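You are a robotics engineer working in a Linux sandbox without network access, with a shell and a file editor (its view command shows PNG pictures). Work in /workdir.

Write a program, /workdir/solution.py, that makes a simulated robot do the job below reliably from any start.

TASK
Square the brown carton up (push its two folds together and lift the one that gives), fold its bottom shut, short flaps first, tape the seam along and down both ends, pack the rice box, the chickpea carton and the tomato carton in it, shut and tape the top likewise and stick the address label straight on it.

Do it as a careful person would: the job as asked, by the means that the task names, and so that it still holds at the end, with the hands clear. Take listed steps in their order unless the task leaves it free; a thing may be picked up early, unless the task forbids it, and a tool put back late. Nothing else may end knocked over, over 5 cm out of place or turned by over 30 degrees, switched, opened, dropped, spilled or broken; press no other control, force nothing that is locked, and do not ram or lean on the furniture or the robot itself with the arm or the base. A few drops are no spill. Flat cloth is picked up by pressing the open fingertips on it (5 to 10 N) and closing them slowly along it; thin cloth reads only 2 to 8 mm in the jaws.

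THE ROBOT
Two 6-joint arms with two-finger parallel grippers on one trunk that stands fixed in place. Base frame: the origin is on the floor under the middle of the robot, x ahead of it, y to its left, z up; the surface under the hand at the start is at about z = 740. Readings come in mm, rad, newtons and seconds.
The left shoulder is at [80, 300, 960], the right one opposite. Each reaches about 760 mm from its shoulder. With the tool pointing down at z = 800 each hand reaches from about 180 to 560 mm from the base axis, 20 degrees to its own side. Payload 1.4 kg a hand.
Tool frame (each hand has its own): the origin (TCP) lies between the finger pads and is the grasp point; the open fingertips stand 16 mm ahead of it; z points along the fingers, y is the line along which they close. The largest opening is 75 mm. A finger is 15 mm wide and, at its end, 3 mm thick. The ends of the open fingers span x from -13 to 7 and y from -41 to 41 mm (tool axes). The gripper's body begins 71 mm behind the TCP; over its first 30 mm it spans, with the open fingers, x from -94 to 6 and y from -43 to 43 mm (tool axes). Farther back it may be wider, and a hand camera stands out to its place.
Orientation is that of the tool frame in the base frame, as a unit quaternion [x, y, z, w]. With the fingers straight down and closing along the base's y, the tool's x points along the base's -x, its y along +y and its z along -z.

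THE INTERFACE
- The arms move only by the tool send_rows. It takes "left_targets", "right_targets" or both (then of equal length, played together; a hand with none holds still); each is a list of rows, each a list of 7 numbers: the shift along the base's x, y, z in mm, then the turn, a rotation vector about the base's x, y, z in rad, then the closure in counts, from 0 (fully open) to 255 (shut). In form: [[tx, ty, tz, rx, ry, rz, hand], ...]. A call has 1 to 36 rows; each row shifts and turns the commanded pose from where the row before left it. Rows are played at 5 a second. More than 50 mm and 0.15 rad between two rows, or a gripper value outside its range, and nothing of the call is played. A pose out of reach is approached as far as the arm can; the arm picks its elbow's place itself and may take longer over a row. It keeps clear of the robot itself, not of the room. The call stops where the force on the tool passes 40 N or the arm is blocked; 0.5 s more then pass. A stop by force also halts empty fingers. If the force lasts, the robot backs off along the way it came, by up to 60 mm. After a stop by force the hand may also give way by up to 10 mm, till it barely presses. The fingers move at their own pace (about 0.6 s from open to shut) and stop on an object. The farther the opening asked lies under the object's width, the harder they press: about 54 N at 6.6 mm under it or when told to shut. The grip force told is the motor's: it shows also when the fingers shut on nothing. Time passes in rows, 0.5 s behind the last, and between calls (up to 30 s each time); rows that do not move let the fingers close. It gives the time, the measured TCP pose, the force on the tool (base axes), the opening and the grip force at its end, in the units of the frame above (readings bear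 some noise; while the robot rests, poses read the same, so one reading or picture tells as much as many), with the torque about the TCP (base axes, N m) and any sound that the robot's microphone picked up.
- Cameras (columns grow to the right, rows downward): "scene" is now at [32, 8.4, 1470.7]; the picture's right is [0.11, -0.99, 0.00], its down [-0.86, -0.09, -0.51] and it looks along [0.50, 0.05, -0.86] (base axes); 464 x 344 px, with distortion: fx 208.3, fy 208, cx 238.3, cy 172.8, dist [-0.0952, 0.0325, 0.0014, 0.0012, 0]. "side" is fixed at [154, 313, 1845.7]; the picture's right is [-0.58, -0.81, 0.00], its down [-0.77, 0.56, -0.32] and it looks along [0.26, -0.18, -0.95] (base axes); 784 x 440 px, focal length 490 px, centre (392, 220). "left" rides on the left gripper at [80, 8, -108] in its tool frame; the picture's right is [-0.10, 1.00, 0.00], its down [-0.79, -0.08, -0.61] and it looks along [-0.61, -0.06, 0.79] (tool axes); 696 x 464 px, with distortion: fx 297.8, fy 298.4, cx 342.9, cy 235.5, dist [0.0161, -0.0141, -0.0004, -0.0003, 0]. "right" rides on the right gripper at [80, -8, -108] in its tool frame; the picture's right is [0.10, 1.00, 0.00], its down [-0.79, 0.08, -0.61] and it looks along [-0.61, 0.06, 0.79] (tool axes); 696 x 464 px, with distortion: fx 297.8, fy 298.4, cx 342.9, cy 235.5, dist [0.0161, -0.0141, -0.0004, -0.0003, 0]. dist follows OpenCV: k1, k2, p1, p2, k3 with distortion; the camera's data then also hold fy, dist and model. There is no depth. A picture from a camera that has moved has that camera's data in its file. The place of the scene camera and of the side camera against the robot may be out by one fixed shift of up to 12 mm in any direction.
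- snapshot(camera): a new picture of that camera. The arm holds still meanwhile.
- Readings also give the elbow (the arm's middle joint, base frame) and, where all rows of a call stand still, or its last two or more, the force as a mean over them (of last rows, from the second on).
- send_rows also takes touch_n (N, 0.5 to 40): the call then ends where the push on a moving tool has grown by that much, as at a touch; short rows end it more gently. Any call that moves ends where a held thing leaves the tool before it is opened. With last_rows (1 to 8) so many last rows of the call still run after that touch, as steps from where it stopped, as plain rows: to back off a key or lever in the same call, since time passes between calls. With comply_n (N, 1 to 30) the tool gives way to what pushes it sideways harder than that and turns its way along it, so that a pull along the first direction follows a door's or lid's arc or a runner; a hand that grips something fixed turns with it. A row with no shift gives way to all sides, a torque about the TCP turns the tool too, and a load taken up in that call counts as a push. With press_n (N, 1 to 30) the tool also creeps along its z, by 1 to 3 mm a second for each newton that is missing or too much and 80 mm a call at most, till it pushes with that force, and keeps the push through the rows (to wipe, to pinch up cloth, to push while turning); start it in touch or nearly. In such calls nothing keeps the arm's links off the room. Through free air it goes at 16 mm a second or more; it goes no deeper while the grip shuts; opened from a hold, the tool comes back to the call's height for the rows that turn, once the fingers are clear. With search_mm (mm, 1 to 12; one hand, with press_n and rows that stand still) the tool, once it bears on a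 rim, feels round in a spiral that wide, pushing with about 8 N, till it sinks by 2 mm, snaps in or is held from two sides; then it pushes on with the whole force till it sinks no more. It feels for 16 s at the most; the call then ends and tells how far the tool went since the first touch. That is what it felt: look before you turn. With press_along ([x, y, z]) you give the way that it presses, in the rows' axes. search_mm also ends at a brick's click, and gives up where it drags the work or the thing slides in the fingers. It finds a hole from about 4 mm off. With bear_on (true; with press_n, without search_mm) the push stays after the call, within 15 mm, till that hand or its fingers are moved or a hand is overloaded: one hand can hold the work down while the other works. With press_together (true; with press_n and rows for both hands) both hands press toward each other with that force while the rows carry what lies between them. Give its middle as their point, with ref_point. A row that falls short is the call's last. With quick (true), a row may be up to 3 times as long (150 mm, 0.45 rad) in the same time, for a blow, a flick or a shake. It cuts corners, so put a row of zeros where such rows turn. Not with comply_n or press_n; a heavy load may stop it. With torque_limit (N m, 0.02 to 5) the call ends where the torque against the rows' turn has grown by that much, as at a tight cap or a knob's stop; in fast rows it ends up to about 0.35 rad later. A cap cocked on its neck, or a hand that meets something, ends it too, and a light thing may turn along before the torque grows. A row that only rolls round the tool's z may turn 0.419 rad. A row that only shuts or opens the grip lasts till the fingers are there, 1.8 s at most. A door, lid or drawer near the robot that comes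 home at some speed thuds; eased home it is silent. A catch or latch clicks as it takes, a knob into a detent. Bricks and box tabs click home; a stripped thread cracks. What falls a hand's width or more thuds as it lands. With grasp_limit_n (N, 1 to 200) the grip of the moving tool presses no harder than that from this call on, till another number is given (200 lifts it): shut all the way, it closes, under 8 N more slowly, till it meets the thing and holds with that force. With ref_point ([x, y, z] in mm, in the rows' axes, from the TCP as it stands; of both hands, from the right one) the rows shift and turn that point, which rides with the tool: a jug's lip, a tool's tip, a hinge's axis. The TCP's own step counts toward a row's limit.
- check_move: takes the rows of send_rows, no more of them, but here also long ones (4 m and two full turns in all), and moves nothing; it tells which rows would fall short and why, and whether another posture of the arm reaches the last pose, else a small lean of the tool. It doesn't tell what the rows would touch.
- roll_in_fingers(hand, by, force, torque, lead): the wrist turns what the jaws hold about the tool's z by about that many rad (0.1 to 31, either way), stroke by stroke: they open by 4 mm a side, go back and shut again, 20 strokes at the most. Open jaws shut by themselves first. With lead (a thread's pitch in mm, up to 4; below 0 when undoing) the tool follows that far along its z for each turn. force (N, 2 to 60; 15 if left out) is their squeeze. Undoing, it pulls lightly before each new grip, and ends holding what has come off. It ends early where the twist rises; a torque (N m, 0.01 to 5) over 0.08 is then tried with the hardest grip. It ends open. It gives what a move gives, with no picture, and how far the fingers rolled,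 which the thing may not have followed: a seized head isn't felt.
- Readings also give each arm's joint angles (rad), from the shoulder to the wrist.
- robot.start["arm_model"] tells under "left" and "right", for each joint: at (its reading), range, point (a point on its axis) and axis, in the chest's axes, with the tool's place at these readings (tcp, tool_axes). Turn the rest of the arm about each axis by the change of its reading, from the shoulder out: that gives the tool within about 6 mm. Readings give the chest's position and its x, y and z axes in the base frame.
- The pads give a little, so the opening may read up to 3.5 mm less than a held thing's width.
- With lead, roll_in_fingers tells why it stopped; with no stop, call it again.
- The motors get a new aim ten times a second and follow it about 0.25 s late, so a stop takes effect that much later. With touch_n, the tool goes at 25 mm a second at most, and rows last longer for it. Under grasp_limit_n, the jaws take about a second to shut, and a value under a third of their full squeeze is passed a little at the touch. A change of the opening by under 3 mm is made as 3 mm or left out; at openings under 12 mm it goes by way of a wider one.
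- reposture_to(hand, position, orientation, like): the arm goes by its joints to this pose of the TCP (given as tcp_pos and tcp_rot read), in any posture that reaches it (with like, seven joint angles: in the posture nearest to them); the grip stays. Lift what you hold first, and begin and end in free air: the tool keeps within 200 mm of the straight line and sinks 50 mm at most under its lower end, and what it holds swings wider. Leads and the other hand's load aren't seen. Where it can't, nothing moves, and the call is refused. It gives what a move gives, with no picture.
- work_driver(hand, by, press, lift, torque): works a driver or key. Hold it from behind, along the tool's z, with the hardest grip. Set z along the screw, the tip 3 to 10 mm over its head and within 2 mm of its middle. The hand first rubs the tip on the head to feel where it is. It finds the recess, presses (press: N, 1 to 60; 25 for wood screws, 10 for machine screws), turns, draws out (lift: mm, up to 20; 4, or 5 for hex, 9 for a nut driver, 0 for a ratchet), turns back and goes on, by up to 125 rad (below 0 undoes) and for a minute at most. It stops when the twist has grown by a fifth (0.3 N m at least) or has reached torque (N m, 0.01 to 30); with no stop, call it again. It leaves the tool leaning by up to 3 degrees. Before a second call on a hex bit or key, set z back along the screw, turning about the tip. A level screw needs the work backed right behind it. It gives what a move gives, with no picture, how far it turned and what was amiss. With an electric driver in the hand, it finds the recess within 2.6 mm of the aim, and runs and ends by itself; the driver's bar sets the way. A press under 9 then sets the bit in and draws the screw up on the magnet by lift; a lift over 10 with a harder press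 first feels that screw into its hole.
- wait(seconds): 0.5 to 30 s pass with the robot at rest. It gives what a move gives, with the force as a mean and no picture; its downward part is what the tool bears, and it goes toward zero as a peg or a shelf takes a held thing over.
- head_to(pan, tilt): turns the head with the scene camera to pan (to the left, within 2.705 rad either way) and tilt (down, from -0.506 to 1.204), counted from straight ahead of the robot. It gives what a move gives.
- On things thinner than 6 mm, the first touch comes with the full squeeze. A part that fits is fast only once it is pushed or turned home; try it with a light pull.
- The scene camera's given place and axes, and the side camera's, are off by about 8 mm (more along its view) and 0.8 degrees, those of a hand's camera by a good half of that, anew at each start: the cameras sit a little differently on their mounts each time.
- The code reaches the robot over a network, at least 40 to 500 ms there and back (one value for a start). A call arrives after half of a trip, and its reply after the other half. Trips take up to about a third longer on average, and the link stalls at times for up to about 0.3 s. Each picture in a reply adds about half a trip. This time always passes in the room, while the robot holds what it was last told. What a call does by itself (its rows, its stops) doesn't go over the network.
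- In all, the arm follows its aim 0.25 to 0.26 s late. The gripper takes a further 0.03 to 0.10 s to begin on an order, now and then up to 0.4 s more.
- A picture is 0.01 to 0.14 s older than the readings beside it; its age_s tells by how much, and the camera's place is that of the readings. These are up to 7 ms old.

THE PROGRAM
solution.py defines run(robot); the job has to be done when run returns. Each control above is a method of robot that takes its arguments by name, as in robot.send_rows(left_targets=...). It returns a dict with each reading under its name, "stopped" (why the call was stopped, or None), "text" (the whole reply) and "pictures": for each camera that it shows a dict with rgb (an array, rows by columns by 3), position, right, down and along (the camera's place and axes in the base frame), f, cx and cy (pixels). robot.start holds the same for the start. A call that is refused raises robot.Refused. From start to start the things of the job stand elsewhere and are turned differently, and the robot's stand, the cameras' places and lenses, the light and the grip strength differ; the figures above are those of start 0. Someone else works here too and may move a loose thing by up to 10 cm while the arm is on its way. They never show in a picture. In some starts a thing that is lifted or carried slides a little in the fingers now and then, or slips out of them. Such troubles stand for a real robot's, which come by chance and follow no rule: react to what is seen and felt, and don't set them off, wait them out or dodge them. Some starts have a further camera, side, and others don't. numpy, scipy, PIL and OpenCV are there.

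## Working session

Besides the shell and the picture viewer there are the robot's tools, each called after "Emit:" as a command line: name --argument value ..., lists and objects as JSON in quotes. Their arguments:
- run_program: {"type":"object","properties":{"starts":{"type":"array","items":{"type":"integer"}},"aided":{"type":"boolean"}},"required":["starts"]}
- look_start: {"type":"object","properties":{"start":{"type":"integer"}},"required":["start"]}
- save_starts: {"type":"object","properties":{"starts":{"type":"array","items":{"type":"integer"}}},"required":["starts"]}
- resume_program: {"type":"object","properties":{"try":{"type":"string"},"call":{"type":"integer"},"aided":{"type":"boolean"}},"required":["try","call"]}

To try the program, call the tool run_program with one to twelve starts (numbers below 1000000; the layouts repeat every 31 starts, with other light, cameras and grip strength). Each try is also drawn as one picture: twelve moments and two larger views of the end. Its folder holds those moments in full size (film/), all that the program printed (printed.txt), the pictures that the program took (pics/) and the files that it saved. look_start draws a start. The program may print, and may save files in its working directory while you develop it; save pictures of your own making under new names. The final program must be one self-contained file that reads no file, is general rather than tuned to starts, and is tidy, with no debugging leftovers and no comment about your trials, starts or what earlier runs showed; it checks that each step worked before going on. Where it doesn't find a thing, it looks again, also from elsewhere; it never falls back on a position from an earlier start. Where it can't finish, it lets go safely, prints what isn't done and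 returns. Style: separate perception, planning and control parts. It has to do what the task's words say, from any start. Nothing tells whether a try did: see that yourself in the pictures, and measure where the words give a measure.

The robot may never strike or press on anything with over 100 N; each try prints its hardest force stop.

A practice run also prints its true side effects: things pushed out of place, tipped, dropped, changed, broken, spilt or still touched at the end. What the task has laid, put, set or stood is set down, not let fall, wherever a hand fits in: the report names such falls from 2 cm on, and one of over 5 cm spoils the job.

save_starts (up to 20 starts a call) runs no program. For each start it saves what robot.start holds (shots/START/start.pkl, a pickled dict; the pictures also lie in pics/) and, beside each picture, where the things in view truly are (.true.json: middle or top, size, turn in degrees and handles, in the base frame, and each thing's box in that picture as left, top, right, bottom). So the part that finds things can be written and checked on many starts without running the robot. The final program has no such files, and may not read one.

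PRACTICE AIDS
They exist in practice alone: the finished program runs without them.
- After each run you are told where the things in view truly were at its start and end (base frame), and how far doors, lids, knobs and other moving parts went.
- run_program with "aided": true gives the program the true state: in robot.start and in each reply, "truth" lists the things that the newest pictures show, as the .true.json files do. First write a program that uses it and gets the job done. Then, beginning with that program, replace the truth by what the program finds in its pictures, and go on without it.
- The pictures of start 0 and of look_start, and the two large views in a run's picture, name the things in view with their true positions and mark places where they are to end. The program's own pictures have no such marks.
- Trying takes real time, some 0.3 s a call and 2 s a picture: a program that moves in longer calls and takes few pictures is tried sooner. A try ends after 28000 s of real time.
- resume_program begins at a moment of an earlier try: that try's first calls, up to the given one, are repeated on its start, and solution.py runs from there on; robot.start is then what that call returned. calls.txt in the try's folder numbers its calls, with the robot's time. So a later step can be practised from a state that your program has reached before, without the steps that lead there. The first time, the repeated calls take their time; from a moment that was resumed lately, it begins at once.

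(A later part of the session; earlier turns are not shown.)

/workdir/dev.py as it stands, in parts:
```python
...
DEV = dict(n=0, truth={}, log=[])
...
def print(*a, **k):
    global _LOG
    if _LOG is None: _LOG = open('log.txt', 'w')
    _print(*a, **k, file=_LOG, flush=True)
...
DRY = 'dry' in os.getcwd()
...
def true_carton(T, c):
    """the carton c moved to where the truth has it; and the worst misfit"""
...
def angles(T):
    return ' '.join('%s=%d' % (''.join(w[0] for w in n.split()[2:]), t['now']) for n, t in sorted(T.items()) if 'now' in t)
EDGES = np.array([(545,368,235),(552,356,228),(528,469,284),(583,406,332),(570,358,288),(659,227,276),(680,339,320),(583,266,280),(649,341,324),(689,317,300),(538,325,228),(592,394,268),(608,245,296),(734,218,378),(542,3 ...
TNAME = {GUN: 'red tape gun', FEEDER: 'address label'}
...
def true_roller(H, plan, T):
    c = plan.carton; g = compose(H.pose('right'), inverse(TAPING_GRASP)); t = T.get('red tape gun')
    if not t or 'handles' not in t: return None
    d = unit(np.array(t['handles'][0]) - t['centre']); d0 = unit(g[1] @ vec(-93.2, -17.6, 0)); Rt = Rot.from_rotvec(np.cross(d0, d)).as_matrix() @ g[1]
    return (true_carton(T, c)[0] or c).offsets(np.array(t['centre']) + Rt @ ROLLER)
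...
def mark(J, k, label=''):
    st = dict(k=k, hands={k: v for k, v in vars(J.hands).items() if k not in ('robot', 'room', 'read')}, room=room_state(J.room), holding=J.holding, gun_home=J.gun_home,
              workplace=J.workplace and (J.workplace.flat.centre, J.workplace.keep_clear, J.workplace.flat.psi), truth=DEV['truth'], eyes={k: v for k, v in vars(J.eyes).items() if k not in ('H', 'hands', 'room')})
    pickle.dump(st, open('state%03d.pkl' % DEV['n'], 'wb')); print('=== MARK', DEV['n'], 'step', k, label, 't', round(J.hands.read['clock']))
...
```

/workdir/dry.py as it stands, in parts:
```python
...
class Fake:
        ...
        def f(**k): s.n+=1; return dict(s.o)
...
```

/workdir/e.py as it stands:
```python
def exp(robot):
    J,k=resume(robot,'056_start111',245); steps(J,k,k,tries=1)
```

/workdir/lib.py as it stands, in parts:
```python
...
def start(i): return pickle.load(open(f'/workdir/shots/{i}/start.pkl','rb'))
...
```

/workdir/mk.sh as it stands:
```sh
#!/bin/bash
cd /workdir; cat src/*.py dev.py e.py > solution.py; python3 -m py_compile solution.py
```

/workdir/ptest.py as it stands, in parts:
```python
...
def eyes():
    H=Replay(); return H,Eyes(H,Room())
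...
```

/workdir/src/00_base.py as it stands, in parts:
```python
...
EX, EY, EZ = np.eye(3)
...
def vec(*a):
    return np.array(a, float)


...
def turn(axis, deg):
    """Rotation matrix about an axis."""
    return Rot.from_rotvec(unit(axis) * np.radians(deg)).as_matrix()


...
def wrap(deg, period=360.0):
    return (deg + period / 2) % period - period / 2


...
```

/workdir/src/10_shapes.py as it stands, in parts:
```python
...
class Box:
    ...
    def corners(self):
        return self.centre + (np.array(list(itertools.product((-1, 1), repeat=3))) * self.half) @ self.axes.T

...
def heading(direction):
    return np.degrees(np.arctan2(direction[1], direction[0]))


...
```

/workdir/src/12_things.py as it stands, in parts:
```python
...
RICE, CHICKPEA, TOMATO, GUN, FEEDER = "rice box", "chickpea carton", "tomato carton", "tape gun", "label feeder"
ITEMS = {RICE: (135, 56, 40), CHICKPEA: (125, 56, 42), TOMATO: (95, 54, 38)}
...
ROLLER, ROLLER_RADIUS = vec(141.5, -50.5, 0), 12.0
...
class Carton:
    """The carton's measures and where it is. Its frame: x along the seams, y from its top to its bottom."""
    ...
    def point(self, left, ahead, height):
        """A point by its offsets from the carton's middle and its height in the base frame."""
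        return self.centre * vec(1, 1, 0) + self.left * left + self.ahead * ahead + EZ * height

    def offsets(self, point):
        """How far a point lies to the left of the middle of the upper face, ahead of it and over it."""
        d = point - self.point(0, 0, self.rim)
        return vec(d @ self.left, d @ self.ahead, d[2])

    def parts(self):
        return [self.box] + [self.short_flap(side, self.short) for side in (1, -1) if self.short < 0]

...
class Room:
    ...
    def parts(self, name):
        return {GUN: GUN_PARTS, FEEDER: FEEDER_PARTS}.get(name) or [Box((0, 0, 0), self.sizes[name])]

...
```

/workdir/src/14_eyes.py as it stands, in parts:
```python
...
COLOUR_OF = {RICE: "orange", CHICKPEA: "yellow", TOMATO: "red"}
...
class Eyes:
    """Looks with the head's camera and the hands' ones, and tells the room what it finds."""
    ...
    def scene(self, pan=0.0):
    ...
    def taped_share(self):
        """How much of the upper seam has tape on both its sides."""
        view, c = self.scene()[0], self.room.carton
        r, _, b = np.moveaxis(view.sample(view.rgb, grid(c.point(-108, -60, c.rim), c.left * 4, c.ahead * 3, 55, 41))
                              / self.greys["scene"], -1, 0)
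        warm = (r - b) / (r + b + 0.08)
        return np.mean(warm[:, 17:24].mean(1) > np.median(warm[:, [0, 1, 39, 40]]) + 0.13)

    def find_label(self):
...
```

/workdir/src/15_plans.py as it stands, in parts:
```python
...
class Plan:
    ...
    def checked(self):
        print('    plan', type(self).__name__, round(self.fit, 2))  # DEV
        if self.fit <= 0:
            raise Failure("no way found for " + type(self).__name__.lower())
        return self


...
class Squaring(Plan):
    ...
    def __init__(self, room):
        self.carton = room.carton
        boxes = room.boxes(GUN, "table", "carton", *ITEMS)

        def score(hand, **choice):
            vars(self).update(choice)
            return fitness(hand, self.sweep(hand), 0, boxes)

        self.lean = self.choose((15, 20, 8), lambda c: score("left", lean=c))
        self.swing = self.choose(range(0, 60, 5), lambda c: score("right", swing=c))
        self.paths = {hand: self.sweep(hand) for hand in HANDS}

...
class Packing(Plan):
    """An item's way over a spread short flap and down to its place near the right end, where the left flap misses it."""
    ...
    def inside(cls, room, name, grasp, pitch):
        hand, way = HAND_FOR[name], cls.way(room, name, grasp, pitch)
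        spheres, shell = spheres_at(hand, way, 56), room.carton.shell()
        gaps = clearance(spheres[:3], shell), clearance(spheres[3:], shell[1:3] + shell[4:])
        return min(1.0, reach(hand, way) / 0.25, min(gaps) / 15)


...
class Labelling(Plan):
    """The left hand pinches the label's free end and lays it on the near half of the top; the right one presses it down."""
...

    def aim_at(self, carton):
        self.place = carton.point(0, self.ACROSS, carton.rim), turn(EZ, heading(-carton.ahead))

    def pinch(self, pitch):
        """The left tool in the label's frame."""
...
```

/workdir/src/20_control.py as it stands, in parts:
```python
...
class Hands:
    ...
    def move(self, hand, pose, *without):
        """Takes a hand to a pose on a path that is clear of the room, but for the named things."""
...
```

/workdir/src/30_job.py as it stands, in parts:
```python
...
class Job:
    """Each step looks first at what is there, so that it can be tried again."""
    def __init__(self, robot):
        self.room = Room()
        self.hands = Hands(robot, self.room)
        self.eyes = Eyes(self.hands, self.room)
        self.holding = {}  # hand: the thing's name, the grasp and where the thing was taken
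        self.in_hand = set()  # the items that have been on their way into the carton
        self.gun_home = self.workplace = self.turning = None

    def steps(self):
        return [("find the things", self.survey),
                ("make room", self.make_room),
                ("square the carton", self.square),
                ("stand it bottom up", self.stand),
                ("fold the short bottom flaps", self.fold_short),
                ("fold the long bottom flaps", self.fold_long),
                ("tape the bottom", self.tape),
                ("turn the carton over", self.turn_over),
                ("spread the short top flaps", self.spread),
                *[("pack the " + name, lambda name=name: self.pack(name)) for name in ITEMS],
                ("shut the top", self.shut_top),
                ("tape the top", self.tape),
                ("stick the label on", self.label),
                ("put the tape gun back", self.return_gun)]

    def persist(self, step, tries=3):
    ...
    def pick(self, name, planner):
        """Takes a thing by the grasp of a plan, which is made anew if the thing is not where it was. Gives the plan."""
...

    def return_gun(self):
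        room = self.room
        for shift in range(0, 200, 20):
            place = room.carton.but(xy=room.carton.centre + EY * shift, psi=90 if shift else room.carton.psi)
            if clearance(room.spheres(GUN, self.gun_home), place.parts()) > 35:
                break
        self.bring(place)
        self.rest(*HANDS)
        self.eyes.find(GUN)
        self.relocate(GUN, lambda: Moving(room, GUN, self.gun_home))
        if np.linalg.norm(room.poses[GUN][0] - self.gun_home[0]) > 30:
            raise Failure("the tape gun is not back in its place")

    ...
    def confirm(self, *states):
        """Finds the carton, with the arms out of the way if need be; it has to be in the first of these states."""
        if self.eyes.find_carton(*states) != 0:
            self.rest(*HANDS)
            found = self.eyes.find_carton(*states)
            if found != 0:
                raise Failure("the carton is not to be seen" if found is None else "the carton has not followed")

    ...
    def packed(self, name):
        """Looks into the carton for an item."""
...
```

```bash
cd /workdir; sed -n 291,562p src/30_job.py; cat src/40_run.py
```

```text
        if room.carton.tip == 180:
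            self.transfer(lambda: Carrying(room, self.turning.upright))

    # ---- flaps

    def arrived(self, hand, pose, what):
        if self.hands.pose(hand)[0][2] > pose[0][2] + 20:
            raise Failure("a %s flap did not go down" % what)

    def fold_short(self):
        H, room = self.hands, self.room
        paths = self.approach(lambda: Creasing(room, np.linspace(-22, 174, 12))).paths
        H.play(paths, speed=80, rest=2)
        for hand in HANDS:
            self.arrived(hand, paths[hand][-1], "short")
        H.play({h: paths[h][-2:3:-2] + [raised(paths[h][2], 50)] for h in HANDS}, speed=120)
        H.settle(*HANDS)
        self.confirm(room.carton.but(short=Carton.CREASED))

    def fold_long(self):
        H = self.hands
        self.bring_for(lambda room: Folding(room, -65), [((x, 0), 90) for x in (435, 415, 455, 470)], 0.35)
        plan = self.approach(lambda: Folding(self.room, -65))
        H.play({"left": [plan.paths["left"][1], plan.backstop()[-1]], "right": plan.paths["right"]}, speed=90)
        H.play({"left": plan.backstop(), "right": plan.arcs["right"]}, speed=70)
        H.bear("right", plan.arcs["right"][-1], 13)
        self.eyes.peek()  # DEV
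        H.go("left", plan.paths["left"][1], *plan.arcs["left"], speed=70, rest=1)
        self.eyes.peek()  # DEV
        self.leave_flaps(plan)

    def leave_flaps(self, plan):
        H, c, (near, far) = self.hands, self.room.carton, Carton.FOLDED
        for hand in HANDS:
            self.arrived(hand, plan.arcs[hand][-1], "long")
        H.play({h: [plan.arcs[h][-1], raised(plan.arcs[h][-1], 75)] for h in HANDS}, speed=120)
        H.settle(*HANDS)
        self.rest(*HANDS)
        self.confirm(c.but(long=(near, far)), c.but(long=(near, 0)))

    def spread(self):
        H, room = self.hands, self.room
        self.bring(room.carton.but(xy=(max(450, room.edge + 70), 0), psi=90))
        paths = self.approach(lambda: Spreading(room)).paths
        H.play(paths, speed=90, rest=1)
        H.play({h: [raised(paths[h][-2], 20), raised(paths[h][-3], 70)] for h in HANDS}, speed=120)
        H.settle(*HANDS)
        before, room.carton = room.carton, room.carton.but(short=Carton.SPREAD)
        self.rest(*HANDS)
        self.confirm(room.carton, before)

    def shut_top(self):
        """The items leave room to crease the left short flap only; the right one is held till a long flap covers it."""
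        H, room = self.hands, self.room
        paths = self.approach(lambda: Creasing(room, np.linspace(-65, 85, 9), 28)).paths
        c = room.carton
        hold, deep = short_flap_path("right", c, [97], 28)[0], short_flap_path("left", c, np.linspace(100, 172, 6))
        plan = Folding(room, -25, hold).checked()
        H.play(paths, speed=90)
        H.go("right", hold, speed=50)
        H.bear("right", hold, 15)
        self.arrived("right", hold, "short")
        self.eyes.peek()  # DEV
        H.go("left", *deep, speed=70, rest=2)
        H.go("left", *deep[::-1], raised(short_flap_path("left", c, [60])[0], 70), speed=120)
        H.settle("left")
        room.carton = c.but(short=Carton.CREASED)
        H.move("left", plan.paths["left"][0])
        H.go("left", plan.paths["left"][1], *plan.arcs["left"][:4], speed=70)
        self.eyes.peek()  # DEV
        H.go("right", hold, (hold[0] - hold[1][:, 2] * 140, hold[1]), speed=140)
        H.settle("right")
        H.go("left", *plan.arcs["left"][4:], speed=70)
        H.bear("left", plan.arcs["left"][-1], 13)
        self.eyes.peek()  # DEV
        H.move("right", plan.paths["right"][0])
        H.go("right", plan.paths["right"][1], *plan.arcs["right"], speed=70, rest=1)
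        self.eyes.peek()  # DEV
        self.leave_flaps(plan)

    # ---- packing

    def pack(self, name):
        H, room, hand = self.hands, self.room, HAND_FOR[name]
        if name in self.in_hand and self.packed(name):
            return
        self.ready(name)
        self.confirm()
        choice = self.pick(name, lambda: Packing(room, name)).choice
        self.in_hand.add(name)
        way = Packing.way(room, name, *choice)
        H.move(hand, way[0])
        if self.eyes.carton_moved():
            raise Failure("the carton is no longer where it was")
        H.go(hand, *way[1:-1], speed=110)
        self.set_down(hand, way[-1], H.opening(hand) + 8)
        H.go(hand, *way[-2:0:-1], speed=120)
        H.settle(hand)
        if not self.packed(name):
            raise Failure("the %s is not in the carton" % name)

    def packed(self, name):
        """Looks into the carton for an item."""
        hand, c = HAND_FOR[name], self.room.carton
        self.hands.move(hand, over_carton(hand, c))
        share = self.eyes.share(hand, COLOUR_OF[name], c.inside().corners())
        self.rest(hand)
        if share > 0.03:
            self.room.poses.pop(name, None)
        return share > 0.03

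    # ---- tape and label

    def tape(self):
        H, room = self.hands, self.room
        self.bring_for(Taping, Taping.PLACES, 0.5)
        self.rest(*HANDS)
        self.ready(GUN)
        self.confirm()
        self.pick(GUN, lambda: Taking(room, GUN, TAPING_GRASP))
        strip = Strip(H, self.eyes, Taping(room).checked())
        strip.begin()
        strip.first_half()
        strip.second_half()
        strip.cut()
        self.put("right", self.holding["right"][2])
        self.rest("right")
        self.eyes.find(GUN)
        self.confirm(room.carton, room.carton.untaped())
        if self.eyes.taped_share() < 0.93:
            raise Failure("the tape does not cover the seam")

    def take_label(self, plan):
        H = self.hands
        H.set_opening("left", 26)
        H.move("left", plan.taking(self.room.poses[FEEDER], 60, 30))
        label = self.eyes.close_up("left", FEEDER)
        if label is None:
            raise Failure("the label is not before the hand")
        H.go("left", plan.taking(label, 35), speed=80, rest=1)
        H.settle("left")
        label = self.eyes.close_up("left", FEEDER) or label
        for back in (0, 5, 9):
            H.go("left", plan.taking(label, back), speed=50, rest=1)
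            if H.grip("left", 0, grasp_limit_n=20) < 2:
                break
            H.grip("left", 26)
        H.go("left", plan.taking(label, back, 25), speed=30)
        H.go("left", plan.taking(label, back, 90), speed=60)
        if self.eyes.share("left", "white", FEEDER_PARTS[1].moved(label).corners()) > 0.5:
            H.grip("left", 26)
            raise Failure("the label has not come off")

    def label(self):
        H, room = self.hands, self.room
        self.confirm()
        self.eyes.find(FEEDER)
        plan = Labelling(room).checked()
        self.take_label(plan)
        H.move("left", plan.laying(100))
        H.go("left", plan.laying(70, -13), speed=60, rest=1)
        H.settle("left")
        H.picture("scene")  # DEV
        H.go("left", *[plan.laying(z, -13 * min(z / 48, 1) ** 2) for z in (60, 45, 30, 15, 6)], speed=40)
        H.picture("scene")  # DEV
        H.set_opening("right", 0)
        H.move("right", raised(plan.pressing(-35, 0), 40))
        level = self.touch_down("right", plan.pressing(-35, 0))
        H.go("right", pressed(raised(plan.pressing(-35, 0), level), 5), speed=40)
        H.grip("left", 14)
        H.go("left", plan.laying(8, 30), speed=20)
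        H.go("left", plan.laying(40, 80), speed=80)
        self.rest("left")
        H.picture("scene")  # DEV
        for spot in ((-42, 22), (-42, -22), (0, -22), (0, 22), (42, 22), (42, -22)):
            H.shift("right", EZ * 22, speed=100)
            H.go("right", raised(plan.pressing(*spot), level + 12), speed=100)
            H.go("right", raised(plan.pressing(*spot), level - 12), touch_n=4)
            H.goal["right"] = H.pose("right")
        H.shift("right", EZ * 50, speed=100)
        self.rest("right")
        self.confirm()
        if self.eyes.find_label() is None:
            raise Failure("the label is not on the carton")


class Strip:
    """Lays one strip of tape with the gun that the right hand holds."""
    FORCE = 7.0

    def __init__(self, hands, eyes, plan):
        self.hands, self.eyes, self.plan = hands, eyes, plan

    def roll(self, *steps, **options):
        self.hands.go("right", *[self.plan.at(*step) for step in steps], **options)
        roller(self, self.plan)  # DEV

    def correct(self, axis, along, height):
        """Corrects the roller's readings on one axis by the place where it is known to touch."""
        self.plan.offset[axis] += (self.plan.roller(self.hands.pose("right")) - vec(along, 0, height))[axis]

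    def feel(self, axis, *steps):
        self.roll(*steps, speed=30, rest=1)
        self.correct(axis, *steps[-1][:2])

    def line_up(self):
        """Corrects the roller's readings across the seam by where it is seen."""
        plan = self.plan
        along, across, height = plan.roller(self.hands.pose("right"))
        seen = self.eyes.find_roller(plan.carton, plan.carton.point(along, across, plan.carton.rim + height))
        if seen is not None:
            plan.offset[1] += across - seen

    def begin(self):
        """Finds the roller's height on the table, holds the long flaps down and sets the roller in line with the seam."""
        H, plan = self.hands, self.plan
        along, height, nose = plan.beside
        H.move("right", plan.at(along, height + 60, nose)[:2])
        self.roll((along, height + 18, nose), speed=80, rest=1)
        H.settle("right")
        self.roll((along, height - 20, nose), touch_n=4)
        self.correct(2, along, height)
        self.line_up()
        self.roll((along, height + 30, nose), (-plan.WALL - 45, 10, nose), speed=100)
        H.set_opening("left", 75)
        H.move("left", plan.on_seam(80, 56))
        H.go("left", plan.on_seam(48, 47), *[pressed(plan.on_seam(z, tilt), force) for z, tilt, force in
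                                             ((25, 42, 4), (2, 40, 10), (0, 40, 13))], speed=50, rest=1)
        self.roll((-plan.WALL - 22, 0, nose), speed=80, rest=1)
        self.line_up()

    def first_half(self):
        H, plan, force, r = self.hands, self.plan, self.FORCE, ROLLER_RADIUS
        wall, tail, nose, corner = -plan.WALL, -plan.TAIL, plan.FIRST_NOSE, -Carton.END + 9
        self.roll((wall - 22, 0, nose), (wall - 22, tail, nose), speed=80, rest=1)
        self.feel(0, (wall, tail, nose, (force, 0)))
        self.roll((wall, tail, nose, (force, 0)), (wall, -12, nose, (force, 0)), speed=22)
        self.feel(2, (wall, -6, nose, (4, 0)), (wall, -2, nose, (1, 0)), (wall, r + 3, nose), (corner, r + 3, nose),
                  (corner, r, nose, (0, force)))
        self.line_up()
        self.roll((corner, r, nose, (0, force)), (plan.stops[0][0], r, plan.stops[0][1], (0, force)), speed=40)
        self.eyes.peek()  # DEV
        H.go("left", plan.on_seam(5, 40), plan.on_seam(60, 50), speed=100)
        H.settle("left")
        H.room.carton = plan.carton.taped()
        H.move("left", REST["left"])

    def second_half(self):
        H, plan, force, r = self.hands, self.plan, self.FORCE, ROLLER_RADIUS
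        end, wall, level = Carton.END, plan.WALL, plan.level
        for along, nose in plan.stops[1:-1]:
            self.roll((along, r, nose, (0, force - 1)), speed=60)
            self.line_up()
        self.feel(2, (plan.stops[-1][0], r, level, (0, force - 1)))
        self.line_up()
        H.set_opening("left", 0)
        H.move("left", raised(plan.hold, 35))
        H.go("left", plan.hold, pressed(plan.hold, 15), speed=50, rest=1)
        self.roll((end - 6, r, level, (0, force - 1)), speed=30)
        self.feel(0, (end - 4, r, level, (0, 1)), (wall + 4, r + 2, level), (wall + 8, -10, level - 4),
                  (wall, -10, level - 4, (-force, 0)))
        self.roll((wall, -10, level - 4, (-force, 0)), (wall, -plan.TAIL, level - 16, (-force, 0)), speed=22)
        self.roll((wall + 10, -plan.TAIL, level - 16), speed=40)
        H.go("left", plan.hold, raised(plan.hold, 35), speed=100)
        H.settle("left")
        H.move("left", REST["left"])

    def cut(self):
        """Drawn away from the wall, the tape parts at the blade."""
        wall, tail = self.plan.WALL, self.plan.TAIL
        self.roll((wall + 20, -tail, 50), (wall + 60, 20 - tail, 35), (wall + 60, 70, 20), speed=120)
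        self.hands.settle("right")


def run(robot):
    job = Job(robot)
    steps = job.steps()
    for k, (_, step) in enumerate(steps):
        try:
            job.persist(step)
        except (Failure, robot.Refused) as failure:
            print("Not done: %s (%s)." % ("; ".join(name for name, _ in steps[k:]), failure))
            break
    try:
        job.let_go()
    except (Failure, robot.Refused) as failure:
        print("The hands may not be clear (%s)." % failure)
```

```bash
cd /workdir; cat dev.py e.py dry.py; cat ov.sh lg.sh
```

```text
# ---- development hooks
import pickle, os, sys
np.set_printoptions(precision=1, suppress=True, linewidth=200)
DEV = dict(n=0, truth={}, log=[])
_LOG = None
_print = print
def print(*a, **k):
    global _LOG
    if _LOG is None: _LOG = open('log.txt', 'w')
    _print(*a, **k, file=_LOG, flush=True)
def _trace(s, part):
    DEV['n'] += 1
    o = s.read
    extra = [l for l in o['text'].split('\n') if not l.startswith(('stops so far', 'clock', 'left_', 'right_', 'chest', 'head pan')) and 'joints allow' not in l]
    out = '%3d t%5.1f' % (DEV['n'], o['clock'])
    for h in part:
        p, R = s.pose(h)
        out += ' | %s %s e%s r%s F%s o%.1f' % (h[0], np.round(s.aim[h][0]).astype(int), p - s.aim[h][0], np.round(np.degrees(rotvec(R @ s.aim[h][1].T))).astype(int), np.round(s.force(h)).astype(int), s.opening(h))
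    print(out.replace('  ', ' ').replace('[ ', '['), _short(' ; '.join(extra))[:300])
    DEV['log'].append((DEV['n'], {k: v for k, v in o.items() if k not in ('pictures', 'text')}, dict(s.aim), dict(s.closure)))
    if not DRY: pickle.dump(DEV['log'], open('reads.pkl', 'wb'))
def _seen(s, camera, reply):
    DEV['n'] += 1
    for t in reply.get('truth', []) or []:
        DEV['truth'][t['name']] = t
    DEV['last_truth'] = {t['name']: t for t in reply.get('truth', []) or []}
    pic = reply['pictures'][camera]
    if DRY: return
    cv2.imwrite('p%03d_%s.jpg' % (DEV['n'], camera), pic['rgb'][:, :, ::-1] if camera in ('scene', 'side') else pic['rgb'][::-1, ::-1, ::-1], [1, 92])
    pickle.dump(dict(pic=pic, truth=DEV['last_truth'], tag=DEV.pop('tag', {}), room=room_state(s.room), held=dict(s.held), read={k: v for k, v in s.read.items() if k not in ('pictures', 'text', 'arm_model')}), open('p%03d_%s.pkl' % (DEV['n'], camera), 'wb'))
    print('%3d picture %s' % (DEV['n'], camera))
Hands.trace = _trace
Hands.seen = _seen
def _short(t):
    import re
    t = re.sub(r'stopped in row (\d+) \((\w)\w+ hand\): the force on the tool changed by as much.*?tool got', r'TOUCH\1\2', t)
    t = t.replace(' (the readings are from after the stop); the commanded pose is now the measured one', '').replace('the force on the tool passed its limit at', 'FORCE')
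    return t.replace(' hand out of reach, approached as far as the arm can', ' OUT').replace(' (1 is at the shoulder)', '')
DRY = 'dry' in os.getcwd()
if DRY: Strip.correct = lambda *a: None
LOCAL = {'': ('centre', (0, 0, -86.75)), ' back wall': ('centre', (0, 0, 86.75)), ' left wall': ('centre', (121.75, 0, 0)), ' right wall': ('centre', (-121.75, 0, 0))}
for _e, _k in ((' top flap', -1), (' bottom flap', 1)):
    LOCAL.update({' front' + _e: ('pivot', (0, 50.5 * _k, -86.75)), ' back' + _e: ('pivot', (0, 50.5 * _k, 86.75)), ' left' + _e: ('pivot', (121.75, 47 * _k, 0)), ' right' + _e: ('pivot', (-121.75, 47 * _k, 0))})
def true_carton(T, c):
    """the carton c moved to where the truth has it; and the worst misfit"""
    pairs = []
    for n, (key, loc) in LOCAL.items():
        t = T.get('brown carton' + n)
        if t is None: continue
        loc = np.array(loc, float)
        if c.flat:
            k = (loc[2] + 86.75) / 173.5; loc = vec(np.clip(loc[0], -120, 120) - 170 * k, loc[1], 0)
        pairs.append((loc, np.array(t[key])))
        if 'front' in n or 'back' in n:
            if 'flap' in n: a = np.array(t['axis']); a = a * np.sign(a @ c.left); pairs += [(loc + EX * k, np.array(t[key]) + a * k) for k in (-120, 120)]
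    if len(pairs) < 2: return None, 0
    A = np.array([turn(EX, c.tip) @ a for a, b in pairs]); B = np.array([b for a, b in pairs])
    a, b = A - A.mean(0), B - B.mean(0)
    psi = np.degrees(np.arctan2(np.sum(a[:, 0] * b[:, 1] - a[:, 1] * b[:, 0]), np.sum(a[:, :2] * b[:, :2])))
    R = turn(EZ, psi); new = c.but(xy=B.mean(0) - R @ A.mean(0), psi=psi)
    return new, np.abs(new.centre + A @ R.T - B).max()
def angles(T):
    return ' '.join('%s=%d' % (''.join(w[0] for w in n.split()[2:]), t['now']) for n, t in sorted(T.items()) if 'now' in t)
EDGES = np.array([(545,368,235),(552,356,228),(528,469,284),(583,406,332),(570,358,288),(659,227,276),(680,339,320),(583,266,280),(649,341,324),(689,317,300),(538,325,228),(592,394,268),(608,245,296),(734,218,378),(542,345,276),(584,454,284),(577,229,228),(618,220,270),(504,272,288),(570,258,272),(658,221,268),(635,267,268),(674,339,336),(639,257,304),(606,314,270),(520,308,240),(564,332,232),(571,268,276),(669,275,328),(620,358,328),(629,171,284)])
TNAME = {GUN: 'red tape gun', FEEDER: 'address label'}
class TruthEyes:
    def __init__(s, H, room): s.H, s.room = H, room
    def look(s, cam='scene', **tag):
        DEV['tag'] = tag; s.H.picture(cam); T = dict(DEV['last_truth'])
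        return T
    def survey(s):
        for t in s.H.robot.start['truth']: DEV['truth'][t['name']] = t
        if not DRY:
            for pan in (0.5, -0.5, 0):
                s.H.robot.head_to(pan=pan, tilt=1.1); DEV['n'] += 1; s.look(what='survey')
        T = DEV['truth']; room = s.room
        for n in list(ITEMS) + [GUN, FEEDER]: room.poses[n] = s.pose(T, n)
        room.carton = true_carton(T, Carton((0, 0), 90, flat=True))[0]
        room.edge = float(min(EDGES, key=lambda e: np.linalg.norm(room.poses[FEEDER][0][:2] - e[:2]))[2])
        print('   edge', room.edge)
    def pose(s, T, n):
        t = T[TNAME.get(n, n)]; R = turn(EZ, t['yaw'])
        if n in ITEMS and n in s.room.poses and R[:, 0] @ s.room.poses[n][1][:, 0] < 0: R = turn(EZ, t['yaw'] + 180)
        if n in s.room.poses: print('   %s off' % n, np.array(t['centre']) - s.room.poses[n][0], round(heading((s.room.poses[n][1].T @ R)[:, 0])), 'tilt', t.get('tilt'))
        return np.array(t['centre']), R
    def find(s, n):
        if DRY: return
        T = s.look(what=n)
        if TNAME.get(n, n) in T: s.room.poses[n] = s.pose(T, n)
        else: print('   NOT SEEN', n)
    def close_up(s, hand, n):
        if DRY: return s.room.carton if n == 'carton' else s.room.poses[n]
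        T = s.look(hand, what=n)
        if n == 'carton': return None
        if TNAME.get(n, n) not in T: print('   NOT SEEN', n); return None
        pose = s.pose(T, n)
        if np.linalg.norm(pose[0] - s.room.poses[n][0]) > 30: return None
        s.room.poses[n] = pose
        return pose
    def see_packed(s, hand, n):
        if DRY: return
        t = s.look(hand, what='packed').get(n)
        if t: print('   packed', n, s.room.carton.offsets(np.array(t['centre'])), t['yaw'], t.get('tilt'))
    def find_carton(s, expected=None):
        c = s.room.carton = expected or s.room.carton
        if DRY: return c
        T = s.look(what='carton'); new, miss = true_carton(T, c)
        if new is None: print('   NOT SEEN carton'); return c
        print('   carton tip %d' % c.tip, new.centre[:2], '%.1f' % new.psi, 'off', (new.centre - c.centre)[:2], '%.1f' % (new.psi - c.psi), 'miss %d' % miss, angles(T))
        if miss > 40: raise SystemExit('carton is not as expected')
        s.room.carton = new
        return new
    def peek(s):
        if DRY: return
        T = s.look(what='peek'); new, miss = true_carton(T, s.room.carton)
        print('   peek', new and new.centre[:2], new and round(new.psi, 1), 'tilt', T.get('brown carton', {}).get('tilt'), angles(T))
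    def find_roller(s, plan, cam):
        if DRY: return
        s.look(cam, what='roller'); tr = true_roller(s.H, plan, DEV['last_truth'])
        if tr is not None and cam == 'left': plan.offset[1] += plan.roller(s.H.pose('right'))[1] - tr[1] + plan.DRIFT * plan.FIRST_NOSE
        print('     ROLLER', cam, plan.roller(s.H.pose('right')), 'true', tr, 'off', plan.offset)
def true_roller(H, plan, T):
    c = plan.carton; g = compose(H.pose('right'), inverse(TAPING_GRASP)); t = T.get('red tape gun')
    if not t or 'handles' not in t: return None
    d = unit(np.array(t['handles'][0]) - t['centre']); d0 = unit(g[1] @ vec(-93.2, -17.6, 0)); Rt = Rot.from_rotvec(np.cross(d0, d)).as_matrix() @ g[1]
    return (true_carton(T, c)[0] or c).offsets(np.array(t['centre']) + Rt @ ROLLER)
def roller(strip, plan):
    if not DRY: print('     roller', plan.roller(strip.hands.pose('right')), 'off', plan.offset)
if 'Eyes' not in globals(): Eyes = TruthEyes
def room_state(room):
    return dict(vars(room), carton=room.carton and {k: getattr(room.carton, k) for k in ('centre', 'psi', 'tip', 'flat', 'shut', 'spread', 'folded')})
def load_room(room, st):
    vars(room).update(st); c = st['carton'] and dict(st['carton'])
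    room.carton = c and Carton(c.pop('centre'), **c)
    return room
def mark(J, k, label=''):
    st = dict(k=k, hands={k: v for k, v in vars(J.hands).items() if k not in ('robot', 'room', 'read')}, room=room_state(J.room), holding=J.holding, gun_home=J.gun_home,
              workplace=J.workplace and (J.workplace.flat.centre, J.workplace.keep_clear, J.workplace.flat.psi), truth=DEV['truth'], eyes={k: v for k, v in vars(J.eyes).items() if k not in ('H', 'hands', 'room')})
    pickle.dump(st, open('state%03d.pkl' % DEV['n'], 'wb')); print('=== MARK', DEV['n'], 'step', k, label, 't', round(J.hands.read['clock']))
def resume(robot, run, call):
    import glob
    J = Job(robot); d = glob.glob('/workdir/runs/%s*' % run)[0]; st = pickle.load(open(d + '/state%03d.pkl' % call, 'rb'))
    vars(J.hands).update(st['hands']); load_room(J.room, st['room']); J.holding, J.gun_home, DEV['truth'] = st['holding'], st['gun_home'], st['truth']; vars(J.eyes).update(st['eyes'])
    if st['workplace']: J.workplace = Workplace.__new__(Workplace); J.workplace.flat = Carton(st['workplace'][0], st['workplace'][2], flat=True); J.workplace.keep_clear = st['workplace'][1]; f = J.workplace.flat; J.workplace.standing = f.but(flat=False, tip=90, xy=(min(f.centre[0], max(435, J.room.edge + 92)), f.centre[1]))
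    DEV['log'] = [x for x in pickle.load(open(d + '/reads.pkl', 'rb')) if x[0] <= call]; DEV['n'] = call
    return J, st['k']
def steps(J, first=0, last=99, tries=3):
    for k, (name, step) in list(enumerate(J.steps()))[first:last + 1]:
        mark(J, k, name); J.persist(step, tries)
    mark(J, k + 1, 'end')
    if last == 99: J.let_go()
def run(robot):
    import traceback
    try: exp(robot)
    except BaseException: print('!!! ' + traceback.format_exc()[-700:])
def exp(robot):
    J,k=resume(robot,'056_start111',245); steps(J,k,k,tries=1)
# kinematic dry run of solution.py
import sys,os,pickle,json,glob,numpy as np
src=open('/workdir/solution.py').read()
D='/tmp/dry'+sys.argv[1]; os.makedirs(D,exist_ok=True); os.chdir(D)
G={'__name__':'sol'}; exec(compile(src,'solution.py','exec'),G)
Rot=G['Rot']; Box=G['Box']; turn=G['turn']; EZ=G['EZ']; vec=G['vec']
def truth(i):
    T={}
    for f in glob.glob(f'/workdir/shots/{i}/pics/*.true.json'):
        for t in json.load(open(f))['things']: T[t['name']]=t
    return T
class Fake:
    class Refused(Exception): pass
    def __init__(s,i,state=None):
        s.start=pickle.load(open(f'/workdir/shots/{i}/start.pkl','rb')); s.T=truth(i); s.start['truth']=list(s.T.values())
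        if 'red tape gun' not in s.T or 'brown carton' not in s.T:
            o=truth(20 if i!=29 else i)
            if 'red tape gun' not in s.T: s.T['red tape gun']=dict(o['red tape gun'],centre=[520,-260,769.]); s.start['truth']=list(s.T.values())
        if state: s.start.update(state)
        for o in os.environ.get('OBS','').split():
            n,v=o.split(':'); v=[float(x) for x in v.split(',')]
            for k,t in s.T.items():
                if n in k: t['centre'][:2]=v[:2]; t['yaw']=v[2]
        s.o={k:v for k,v in s.start.items() if k not in('pictures',)}; s.n=0; s.floor={}
        s.M={h:G['ArmModel'](h) for h in G['HANDS']}; T=s.T
        s.obs={n[:4]:Box(T[n]['centre'],T[n]['size'],T[n]['yaw']) for n in('rice box','chickpea carton','tomato carton')}
        l=T['address label']; Rl=turn(EZ,l['yaw']); s.obs['feeder']=Box(np.array(l['centre'])+Rl[:,1]*26-EZ*38,[120,118,75],l['yaw'])
        if 'red tape gun' in T:
            g=T['red tape gun']; Rg=turn(EZ,g['yaw']); gc=np.array(g['centre'])
            s.obs['roll']=Box(gc+Rg@vec(36,7.5,0),[100,100,58],Rg); s.obs['handle']=Box(gc+Rg@vec(-89,-17,0),[128,24,36],Rg)
        s.obs['table']=Box([800,0,640],[1100,2000,200],0); s.obs['beam']=Box([0,0,835],[260,900,80],0)
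    def pose(s,h): return np.array(s.o[h+'_tcp_pos']),Rot.from_quat(s.o[h+'_tcp_rot']).as_matrix()
    def send_rows(s,left_targets=None,right_targets=None,**k):
        s.n+=1; rows={h:r for h,r in(('left',left_targets),('right',right_targets)) if r}; worst={}; s.o['stopped']=None; s.o['text']=''
        for i in range(len(next(iter(rows.values())))):
            sp={}
            for h in G['HANDS']:
                p,R=s.pose(h)
                if h in rows:
                    r=rows[h][i]; assert np.linalg.norm(r[:3])<=50 and np.linalg.norm(r[3:6])<=0.15 or k.get('quick')
                    r=np.array(r); ref=s.pose('right')[0]+k['ref_point'] if 'ref_point' in k and i==0 and h=='left' else locals().get('ref')
                    if 'ref_point' in k: p=ref+Rot.from_rotvec(r[3:6]).as_matrix()@(p-ref); ref=ref+(r[:3] if h=='right' else 0)
                    p=p+r[:3]; R=Rot.from_rotvec(r[3:6]).as_matrix()@R
                    want=75*(1-r[6]/255)
                    if 'grasp_limit_n' in k: s.floor[h]=(24 if s.o[h+'_opening']>40 else 0) if i==0 else s.floor[h]
                    elif want>0: s.floor[h]=0
                    s.o[h+'_opening']=max(want,s.floor.get(h,0))
                sp[h]=G['spheres_at'](h,[(p,R)],s.o[h+'_opening'])[0]
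                if h in rows:
                    low=np.min(sp[h][:,2]-sp[h][:,3])-740
                    if 'touch_n' in k and low<0 and r[2]<0: p=p-EZ*low; s.o['stopped']='touch'; sp[h]=G['spheres_at'](h,[(p,R)],s.o[h+'_opening'])[0]
                    s.o[h+'_tcp_pos']=list(p); s.o[h+'_tcp_rot']=list(Rot.from_matrix(R).as_quat())
                    q,m=s.M[h].solve(p,R)
                    if m<0.03 and m<worst.get(h+' REACH',(9,))[0]: worst[h+' REACH']=(round(m,2),i,np.round(q,2).tolist(),np.round(p).tolist())
                    for n,b in list(s.obs.items())[3:4]+list(s.obs.items())[-2:]:
                        c=G['clearance'](sp[h],[b])
                        if c<(-1 if n=='table' else 5) and c<worst.get(h+' '+n,(99,))[0]: worst[h+' '+n]=(round(c),i)
            g=G['gap_between'](sp['left'],sp['right'])
            if g<15 and g<worst.get('hands',(99,))[0]: worst['hands']=(round(g),i)
            if s.o['stopped']: break
        s.o['clock']+=0.2*i+0.7
        if worst: print(s.n,str(worst).replace('np.float64',''))
        return dict(s.o)
    def snapshot(s,camera):
        s.n+=1; return dict(truth=list(s.T.values()),pictures={camera:s.start['pictures'][camera]},text='',stopped=None)
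    def __getattr__(s,n):
        def f(**k): s.n+=1; return dict(s.o)
        return f
state=None
if len(sys.argv)>3:
    state=[x for x in pickle.load(open(glob.glob('/workdir/runs/%s*'%sys.argv[2])[0]+'/reads.pkl','rb')) if x[0]<=int(sys.argv[3])][-1][1]
r=Fake(int(sys.argv[1]),state); G['run'](r); print('calls',r.n,'t',r.o['clock']); os.system(os.environ.get('F',"grep -v -e '^ *[0-9]* t' -e picture -e 'bbf' -e '^ *$' -e '^        ' -e span -e level log.txt"))
#!/bin/bash
# overview of a run's log: ov.sh 056_start95 [from-step [to-step]]
d=$(ls -d /workdir/runs/$1* | head -1)
awk -v a=${2:-0} -v b=${3:-99} '/^=== MARK/{k=$5} k>=a&&k<=b' $d/log.txt | grep -v -E "picture|^ *[0-9]+ t *[0-9]|roller|^  File|^    [a-z~^]*[ ~^]*$" | sed -E 's/ +/ /g; s/=== MARK/\n#/; s/(bbf|fbf|lbf|rbf|btf|ftf|ltf|rtf)=-?[0-2] ?//g; s/bw=[0-9]+ ?//; s/ carton tip/C/; s/ tilt 0//; s/ plan / /' | tr '\n' '|' | sed 's/||#/\n#/g' | cut -c1-${4:-700}; echo
#!/bin/bash
d=$(ls -d /workdir/runs/${1:-}* | tail -1); grep -v "picture" $d/log.txt | cut -c1-${2:-230}
```

```bash
cd /workdir; python3 - <<'E'
import re
p='src/30_job.py'; s=open(p).read()
s=s.replace('''        self.in_hand = set()  # the items that have been on their way into the carton
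''','''        self.packing = {}  # the grasp and the pitch of each item that has been on its way into the carton
''')
s=s.replace('''                ("stick the label on", self.label),
                ("put the tape gun back", self.return_gun)]
''','''                ("stick the label on", self.label)]
''')
s=s.replace('''        if name in self.in_hand and self.packed(name):
''','''        if name in self.packing and self.packed(name):
''')
s=s.replace('''        choice = self.pick(name, lambda: Packing(room, name)).choice
        self.in_hand.add(name)
        way = Packing.way(room, name, *choice)
''','''        self.packing[name] = self.pick(name, lambda: Packing(room, name)).choice
        way = Packing.way(room, name, *self.packing[name])
''')
s=s.replace('''        self.hands.move(hand, over_carton(hand, c))
        share = self.eyes.share(hand, COLOUR_OF[name], c.inside().corners())
''','''        self.hands.move(hand, Packing.way(self.room, name, *self.packing[name])[1])
        share = self.eyes.share(hand, COLOUR_OF[name], c.inside().corners())
        print('   share', name, round(share, 3))  # DEV
''')
s=s.replace('''    def return_gun(self):
        room = self.room
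        for shift''','''    def return_gun(self):
        room = self.room
        if self.gun_home is None:
            return
        for shift''')
s=s.replace('''        self.confirm()
        self.eyes.find(FEEDER)
        plan = Labelling(room).checked()
''','''        self.confirm()
        if self.eyes.find_label() is not None:
            return
        self.eyes.find(FEEDER)
        plan = Labelling(room).checked()
''')
s=s.replace('''        if self.eyes.taped_share() < 0.93:
''','''        if self.eyes.taped_share() < 0.9:
''')
open(p,'w').write(s)
p='src/15_plans.py'; s=open(p).read()
s=s.replace('''        self.carton = room.carton
        self.aim_at(room.carton)
''','''        c = self.carton = room.carton
        self.place = c.point(0, self.ACROSS, c.rim), turn(EZ, heading(-c.ahead))
''')
s=s.replace('''    def aim_at(self, carton):
        self.place = carton.point(0, self.ACROSS, carton.rim), turn(EZ, heading(-carton.ahead))

''','')
open(p,'w').write(s)
p='src/14_eyes.py'; s=open(p).read()
s=s.replace('''        return np.mean(warm[:, 17:24].mean(1) > np.median(warm[:, [0, 1, 39, 40]]) + 0.13)
''','''        share = np.mean(warm[:, 17:24].mean(1) > np.median(warm[:, [0, 1, 39, 40]]) + 0.13)
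        print('   taped', round(share, 2))  # DEV
        return share
''')
open(p,'w').write(s)
open('src/40_run.py','w').write('''

def run(robot):
    job = Job(robot)
    steps = job.steps()
    for k, (_, step) in enumerate(steps):
        try:
            job.persist(step)
        except Exception as failure:
            print("Not done: %s (%s)." % ("; ".join(name for name, _ in steps[k:]), failure))
            break
    for what, step in (("clear the hands", job.let_go), ("put the tape gun back", job.return_gun)):
        try:
            job.persist(step)
        except Exception as failure:
            print("Not done: %s (%s)." % (what, failure))
''')

p='dev.py'; s=open(p).read()
a=s.index('class TruthEyes:'); b=s.index('def true_roller')
s=s[:a]+'''def _count(s): DEV['n'] += 1
def _told(s, name, x, *a):
    t = DEV['last_truth'].get(TNAME.get(name, name)); err = ''
    if t: err = 'ERR %s %d' % (vec(x[0], x[1], x[3]) - t['centre'], wrap(x[2] - t['yaw'], 180 if name in ITEMS else 360))
    print('   saw', name[:4], np.round(x[:3]).astype(int), [round(float(v), 2) for v in a if np.isscalar(v)], err)
def _told_carton(s, c, x, score, mean, found):
    DEV['fits'] = DEV.get('fits', []) + [(c, x, score, mean, found)]
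def _report(s, kind, result):
    T = DEV['last_truth']; fits = DEV.pop('fits', []); c = max(fits, key=lambda f: f[2])[0]
    new, miss = true_carton(T, c) if T else (None, 0)
    print('   %s=%s tip %d' % (kind, result, c.tip), c.centre[:2], '%.1f' % c.psi, ' '.join('(%d %.2f %.2f)' % f[2:] for f in fits),
          'ERR %s %.1f miss %d' % ((c.centre - new.centre)[:2], c.psi - new.psi, miss) if new else '', angles(T))
    return result
_find_carton, _carton_moved = Eyes.find_carton, Eyes.carton_moved
Eyes.find_carton = lambda s, *a: _report(s, 'C', _find_carton(s, *a))
Eyes.carton_moved = lambda s: _report(s, 'moved', _carton_moved(s))
def _told_roller(s, carton, place, contrast):
    T = DEV['last_truth']; tr = true_roller(s.hands, carton, T) if T else None; new = true_carton(T, carton)[0] if T else None
    print('     ROLLER seen', carton.offsets(place), round(float(contrast), 2), 'true', tr, 'carton off', new and carton.offsets(new.centre)[:2], new and round(new.psi - carton.psi, 1))
def _peek(s):
    s.scene(); T = DEV['last_truth']
    if T:
        new, miss = true_carton(T, s.room.carton)
        print('   peek', new and s.room.carton.offsets(new.centre)[:2], new and round(new.psi - s.room.carton.psi, 1), 'tilt', T.get('brown carton', {}).get('tilt'), angles(T))
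Eyes.count, Eyes.told, Eyes.told_carton, Eyes.told_roller, Eyes.peek = _count, _told, _told_carton, _told_roller, _peek
class DryEyes:
    def __init__(s, H, room): s.H, s.room, s.mounts, s.labelled = H, room, {}, False
    def check_hand(s, hand): pass
    def survey(s):
        T = {t['name']: t for t in s.H.robot.start['truth']}; room = s.room
        for n in list(ITEMS) + [GUN, FEEDER]: t = T[TNAME.get(n, n)]; room.poses[n] = np.array(t['centre']), turn(EZ, t['yaw'])
        room.carton = true_carton(T, Carton((0, 0), 90, flat=True))[0]
        room.edge = float(min(EDGES, key=lambda e: np.linalg.norm(room.poses[FEEDER][0][:2] - e[:2]))[2])
        print('   edge', room.edge)
    def find(s, n): pass
    def close_up(s, hand, n):
        s.H.robot.width = 0 if n == FEEDER else 2 * s.room.parts(n)[0].half[1] - 1
        return s.room.poses[n]
    def share(s, hand, colour, solid): return 0.2
    def find_carton(s, *states):
        if states: s.room.carton = states[0]
        return 0
    def carton_moved(s): return False
    def find_roller(s, *a): return None
    def taped_share(s): return 1.0
    def find_label(s):
        was, s.labelled = s.labelled, True
        return 1 if was else None
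    def peek(s): pass
'''+s[b:]
s=s.replace("def true_roller(H, plan, T):\n    c = plan.carton; g","def true_roller(H, c, T):\n    g")
s=s.replace("if 'Eyes' not in globals(): Eyes = TruthEyes","if DRY: Eyes = DryEyes")
s=s.replace("'shut', 'spread', 'folded')","'shut', 'short', 'long')")
s=s.replace("holding=J.holding, gun_home=J.gun_home,","holding=J.holding, gun_home=J.gun_home, packing=J.packing,")
s=s.replace("vars(J.eyes).update(st['eyes'])","vars(J.eyes).update(st['eyes']); J.packing = st['packing']")
s=s.replace("DEV = dict(n=0, truth={}, log=[])","DEV = dict(n=0, truth={}, last_truth={}, log=[])")
a=s.index('def steps(J'); b=s.index('def run(robot)')
s=s[:a]+'''def steps(J, first=0, last=99, tries=3):
    for k, (name, step) in list(enumerate(J.steps() + [('gun back', J.return_gun)]))[first:last + 1]:
        mark(J, k, name); J.persist(step, tries)
    mark(J, k + 1, 'end')
'''+s[b:]
open(p,'w').write(s)
p='dry.py'; s=open(p).read()
s=s.replace("(24 if s.o[h+'_opening']>40 else 0) if i==0","s.width if i==0")
open(p,'w').write(s)
open('e.py','w').write('''def exp(robot):
    steps(Job(robot), tries=1 if DRY else 3)
''')
E
grep -n "def seen\|def _seen" dev.py; ./mk.sh; time python3 dry.py 20 | cut -c1-200 | tail -60
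```

```text
24:def _seen(s, camera, reply):
=== MARK 0 step 0 find the things t 0
   edge 268.0
=== MARK 2 step 1 make room t 6
    plan Workplace 0.64
   workplace [472.   0.  90.]
    plan Moving 0.74
   rests -17.965566344333524
    plan Moving 0.69
   rests -11.376170609349515
=== MARK 24 step 2 square the carton t 45
    plan Dragging 0.42
    plan Squaring 0.65
!!! Failure('a fingertip slipped over its fold')
!!! Traceback (most recent call last):
  File "solution.py", line 2303, in run
  File "solution.py", line 2306, in exp
    steps(Job(robot), tries=1 if DRY else 3)
    ~~~~~^^^^^^^^^^^^^^^^^^^^^^^^^^^^^^^^^^^
  File "solution.py", line 2299, in steps
    mark(J, k, name); J.persist(step, tries)
  File "solution.py", line 1608, in persist
    return step()
  File "solution.py", line 1820, in square
    squeeze(step, speed=40, rest=1)
    ~~~~~~~^^^^^^^^^^^^^^^^^^^^^^^^
  File "solution.py", line 1817, in squeeze
    raise Failure("a fingertip slipped over its fold")
sol.Failure: a fingertip slipped over its fold
31 {'left table': (-5, 3), 'right table': (-5, 0)}
37 {'left table': (-5, 1)}
38 {'left table': (-10, 1)}
43 {'left table': (-9, 0)}
calls 43 t 73.1
real	0m18.463s
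user	0m18.137s
sys	0m0.465s
```

```bash
cd /workdir; sed -i 's/^if DRY: Strip.correct = lambda \*a: None/if DRY: Strip.correct = lambda *a: None; Squaring.span = lambda *a: 0/' dev.py; ./mk.sh; time python3 dry.py 20 | cut -c1-160 | tail -70
```

```text
   rests -11.376170609349515
=== MARK 24 step 2 square the carton t 45
    plan Dragging 0.42
    plan Squaring 0.65
=== MARK 54 step 3 stand it bottom up t 96
    plan Standing 0.49
=== MARK 59 step 4 fold the short bottom flaps t 113
    plan Creasing 1.0
=== MARK 65 step 5 fold the long bottom flaps t 139
    plan Folding 0.61
=== MARK 75 step 6 tape the bottom t 170
    plan Carrying 0.99
    plan Taking 0.65
    plan Taping 0.51
   rests -7.999874033271112
=== MARK 120 step 7 turn the carton over t 303
    plan Turning 0.71
    plan Carrying 0.99
    plan Carrying 0.71
    plan Carrying 0.71
=== MARK 135 step 8 spread the short top flaps t 348
    plan Spreading 1.0
=== MARK 141 step 9 pack the rice box t 366
    plan Packing 0.97
   rests -22.166228087712398
   share rice box 0.2
=== MARK 154 step 10 pack the chickpea carton t 394
    plan Packing 0.7
   rests -22.043777983264818
   share chickpea carton 0.2
=== MARK 167 step 11 pack the tomato carton t 420
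    plan Packing 0.84
   rests -22.016473388393138
   share tomato carton 0.2
=== MARK 180 step 12 shut the top t 446
    plan Creasing 0.89
    plan Folding 0.54
=== MARK 199 step 13 tape the top t 502
    plan Carrying 0.8
    plan Taking 0.65
    plan Taping 0.43
!!! Failure('no free way for the left hand')
!!!     ~~~^^^^^^^
  File "solution.py", line 2306, in exp
    steps(Job(robot), tries=1 if DRY else 3)
    ~~~~~^^^^^^^^^^^^^^^^^^^^^^^^^^^^^^^^^^^
  File "solution.py", line 2299, in steps
    mark(J, k, name); J.persist(step, tries)
  File "solution.py", line 1608, in persist
    return step()
  File "solution.py", line 1989, in tape
    strip.second_half()
    ~~~~~~~~~~~~~~~~~^^
  File "solution.py", line 2124, in second_half
    H.move("left", raised(plan.hold, 35))
    ~~~~~~^^^^^^^^^^^^^^^^^^^^^^^^^^^^^^^
  File "solution.py", line 1554, in move
    raise Failure("no free way for the %s hand" % hand)
sol.Failure: no free way for the left hand
31 {'left table': (-5, 3), 'right table': (-5, 0)}
37 {'left table': (-5, 1)}
38 {'left table': (-10, 1)}
43 {'left table': (-9, 0)}
44 {'left table': (-6, 0)}
45 {'left table': (-2, 0)}
47 {'left table': (-9, 7)}
48 {'left table': (-12, 8)}
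50 {'left table': (-4, 0)}
151 {'left table': (-2, 0)}
calls 229 t 593.1000000000003
real	1m35.033s
user	1m32.475s
sys	0m2.741s
```

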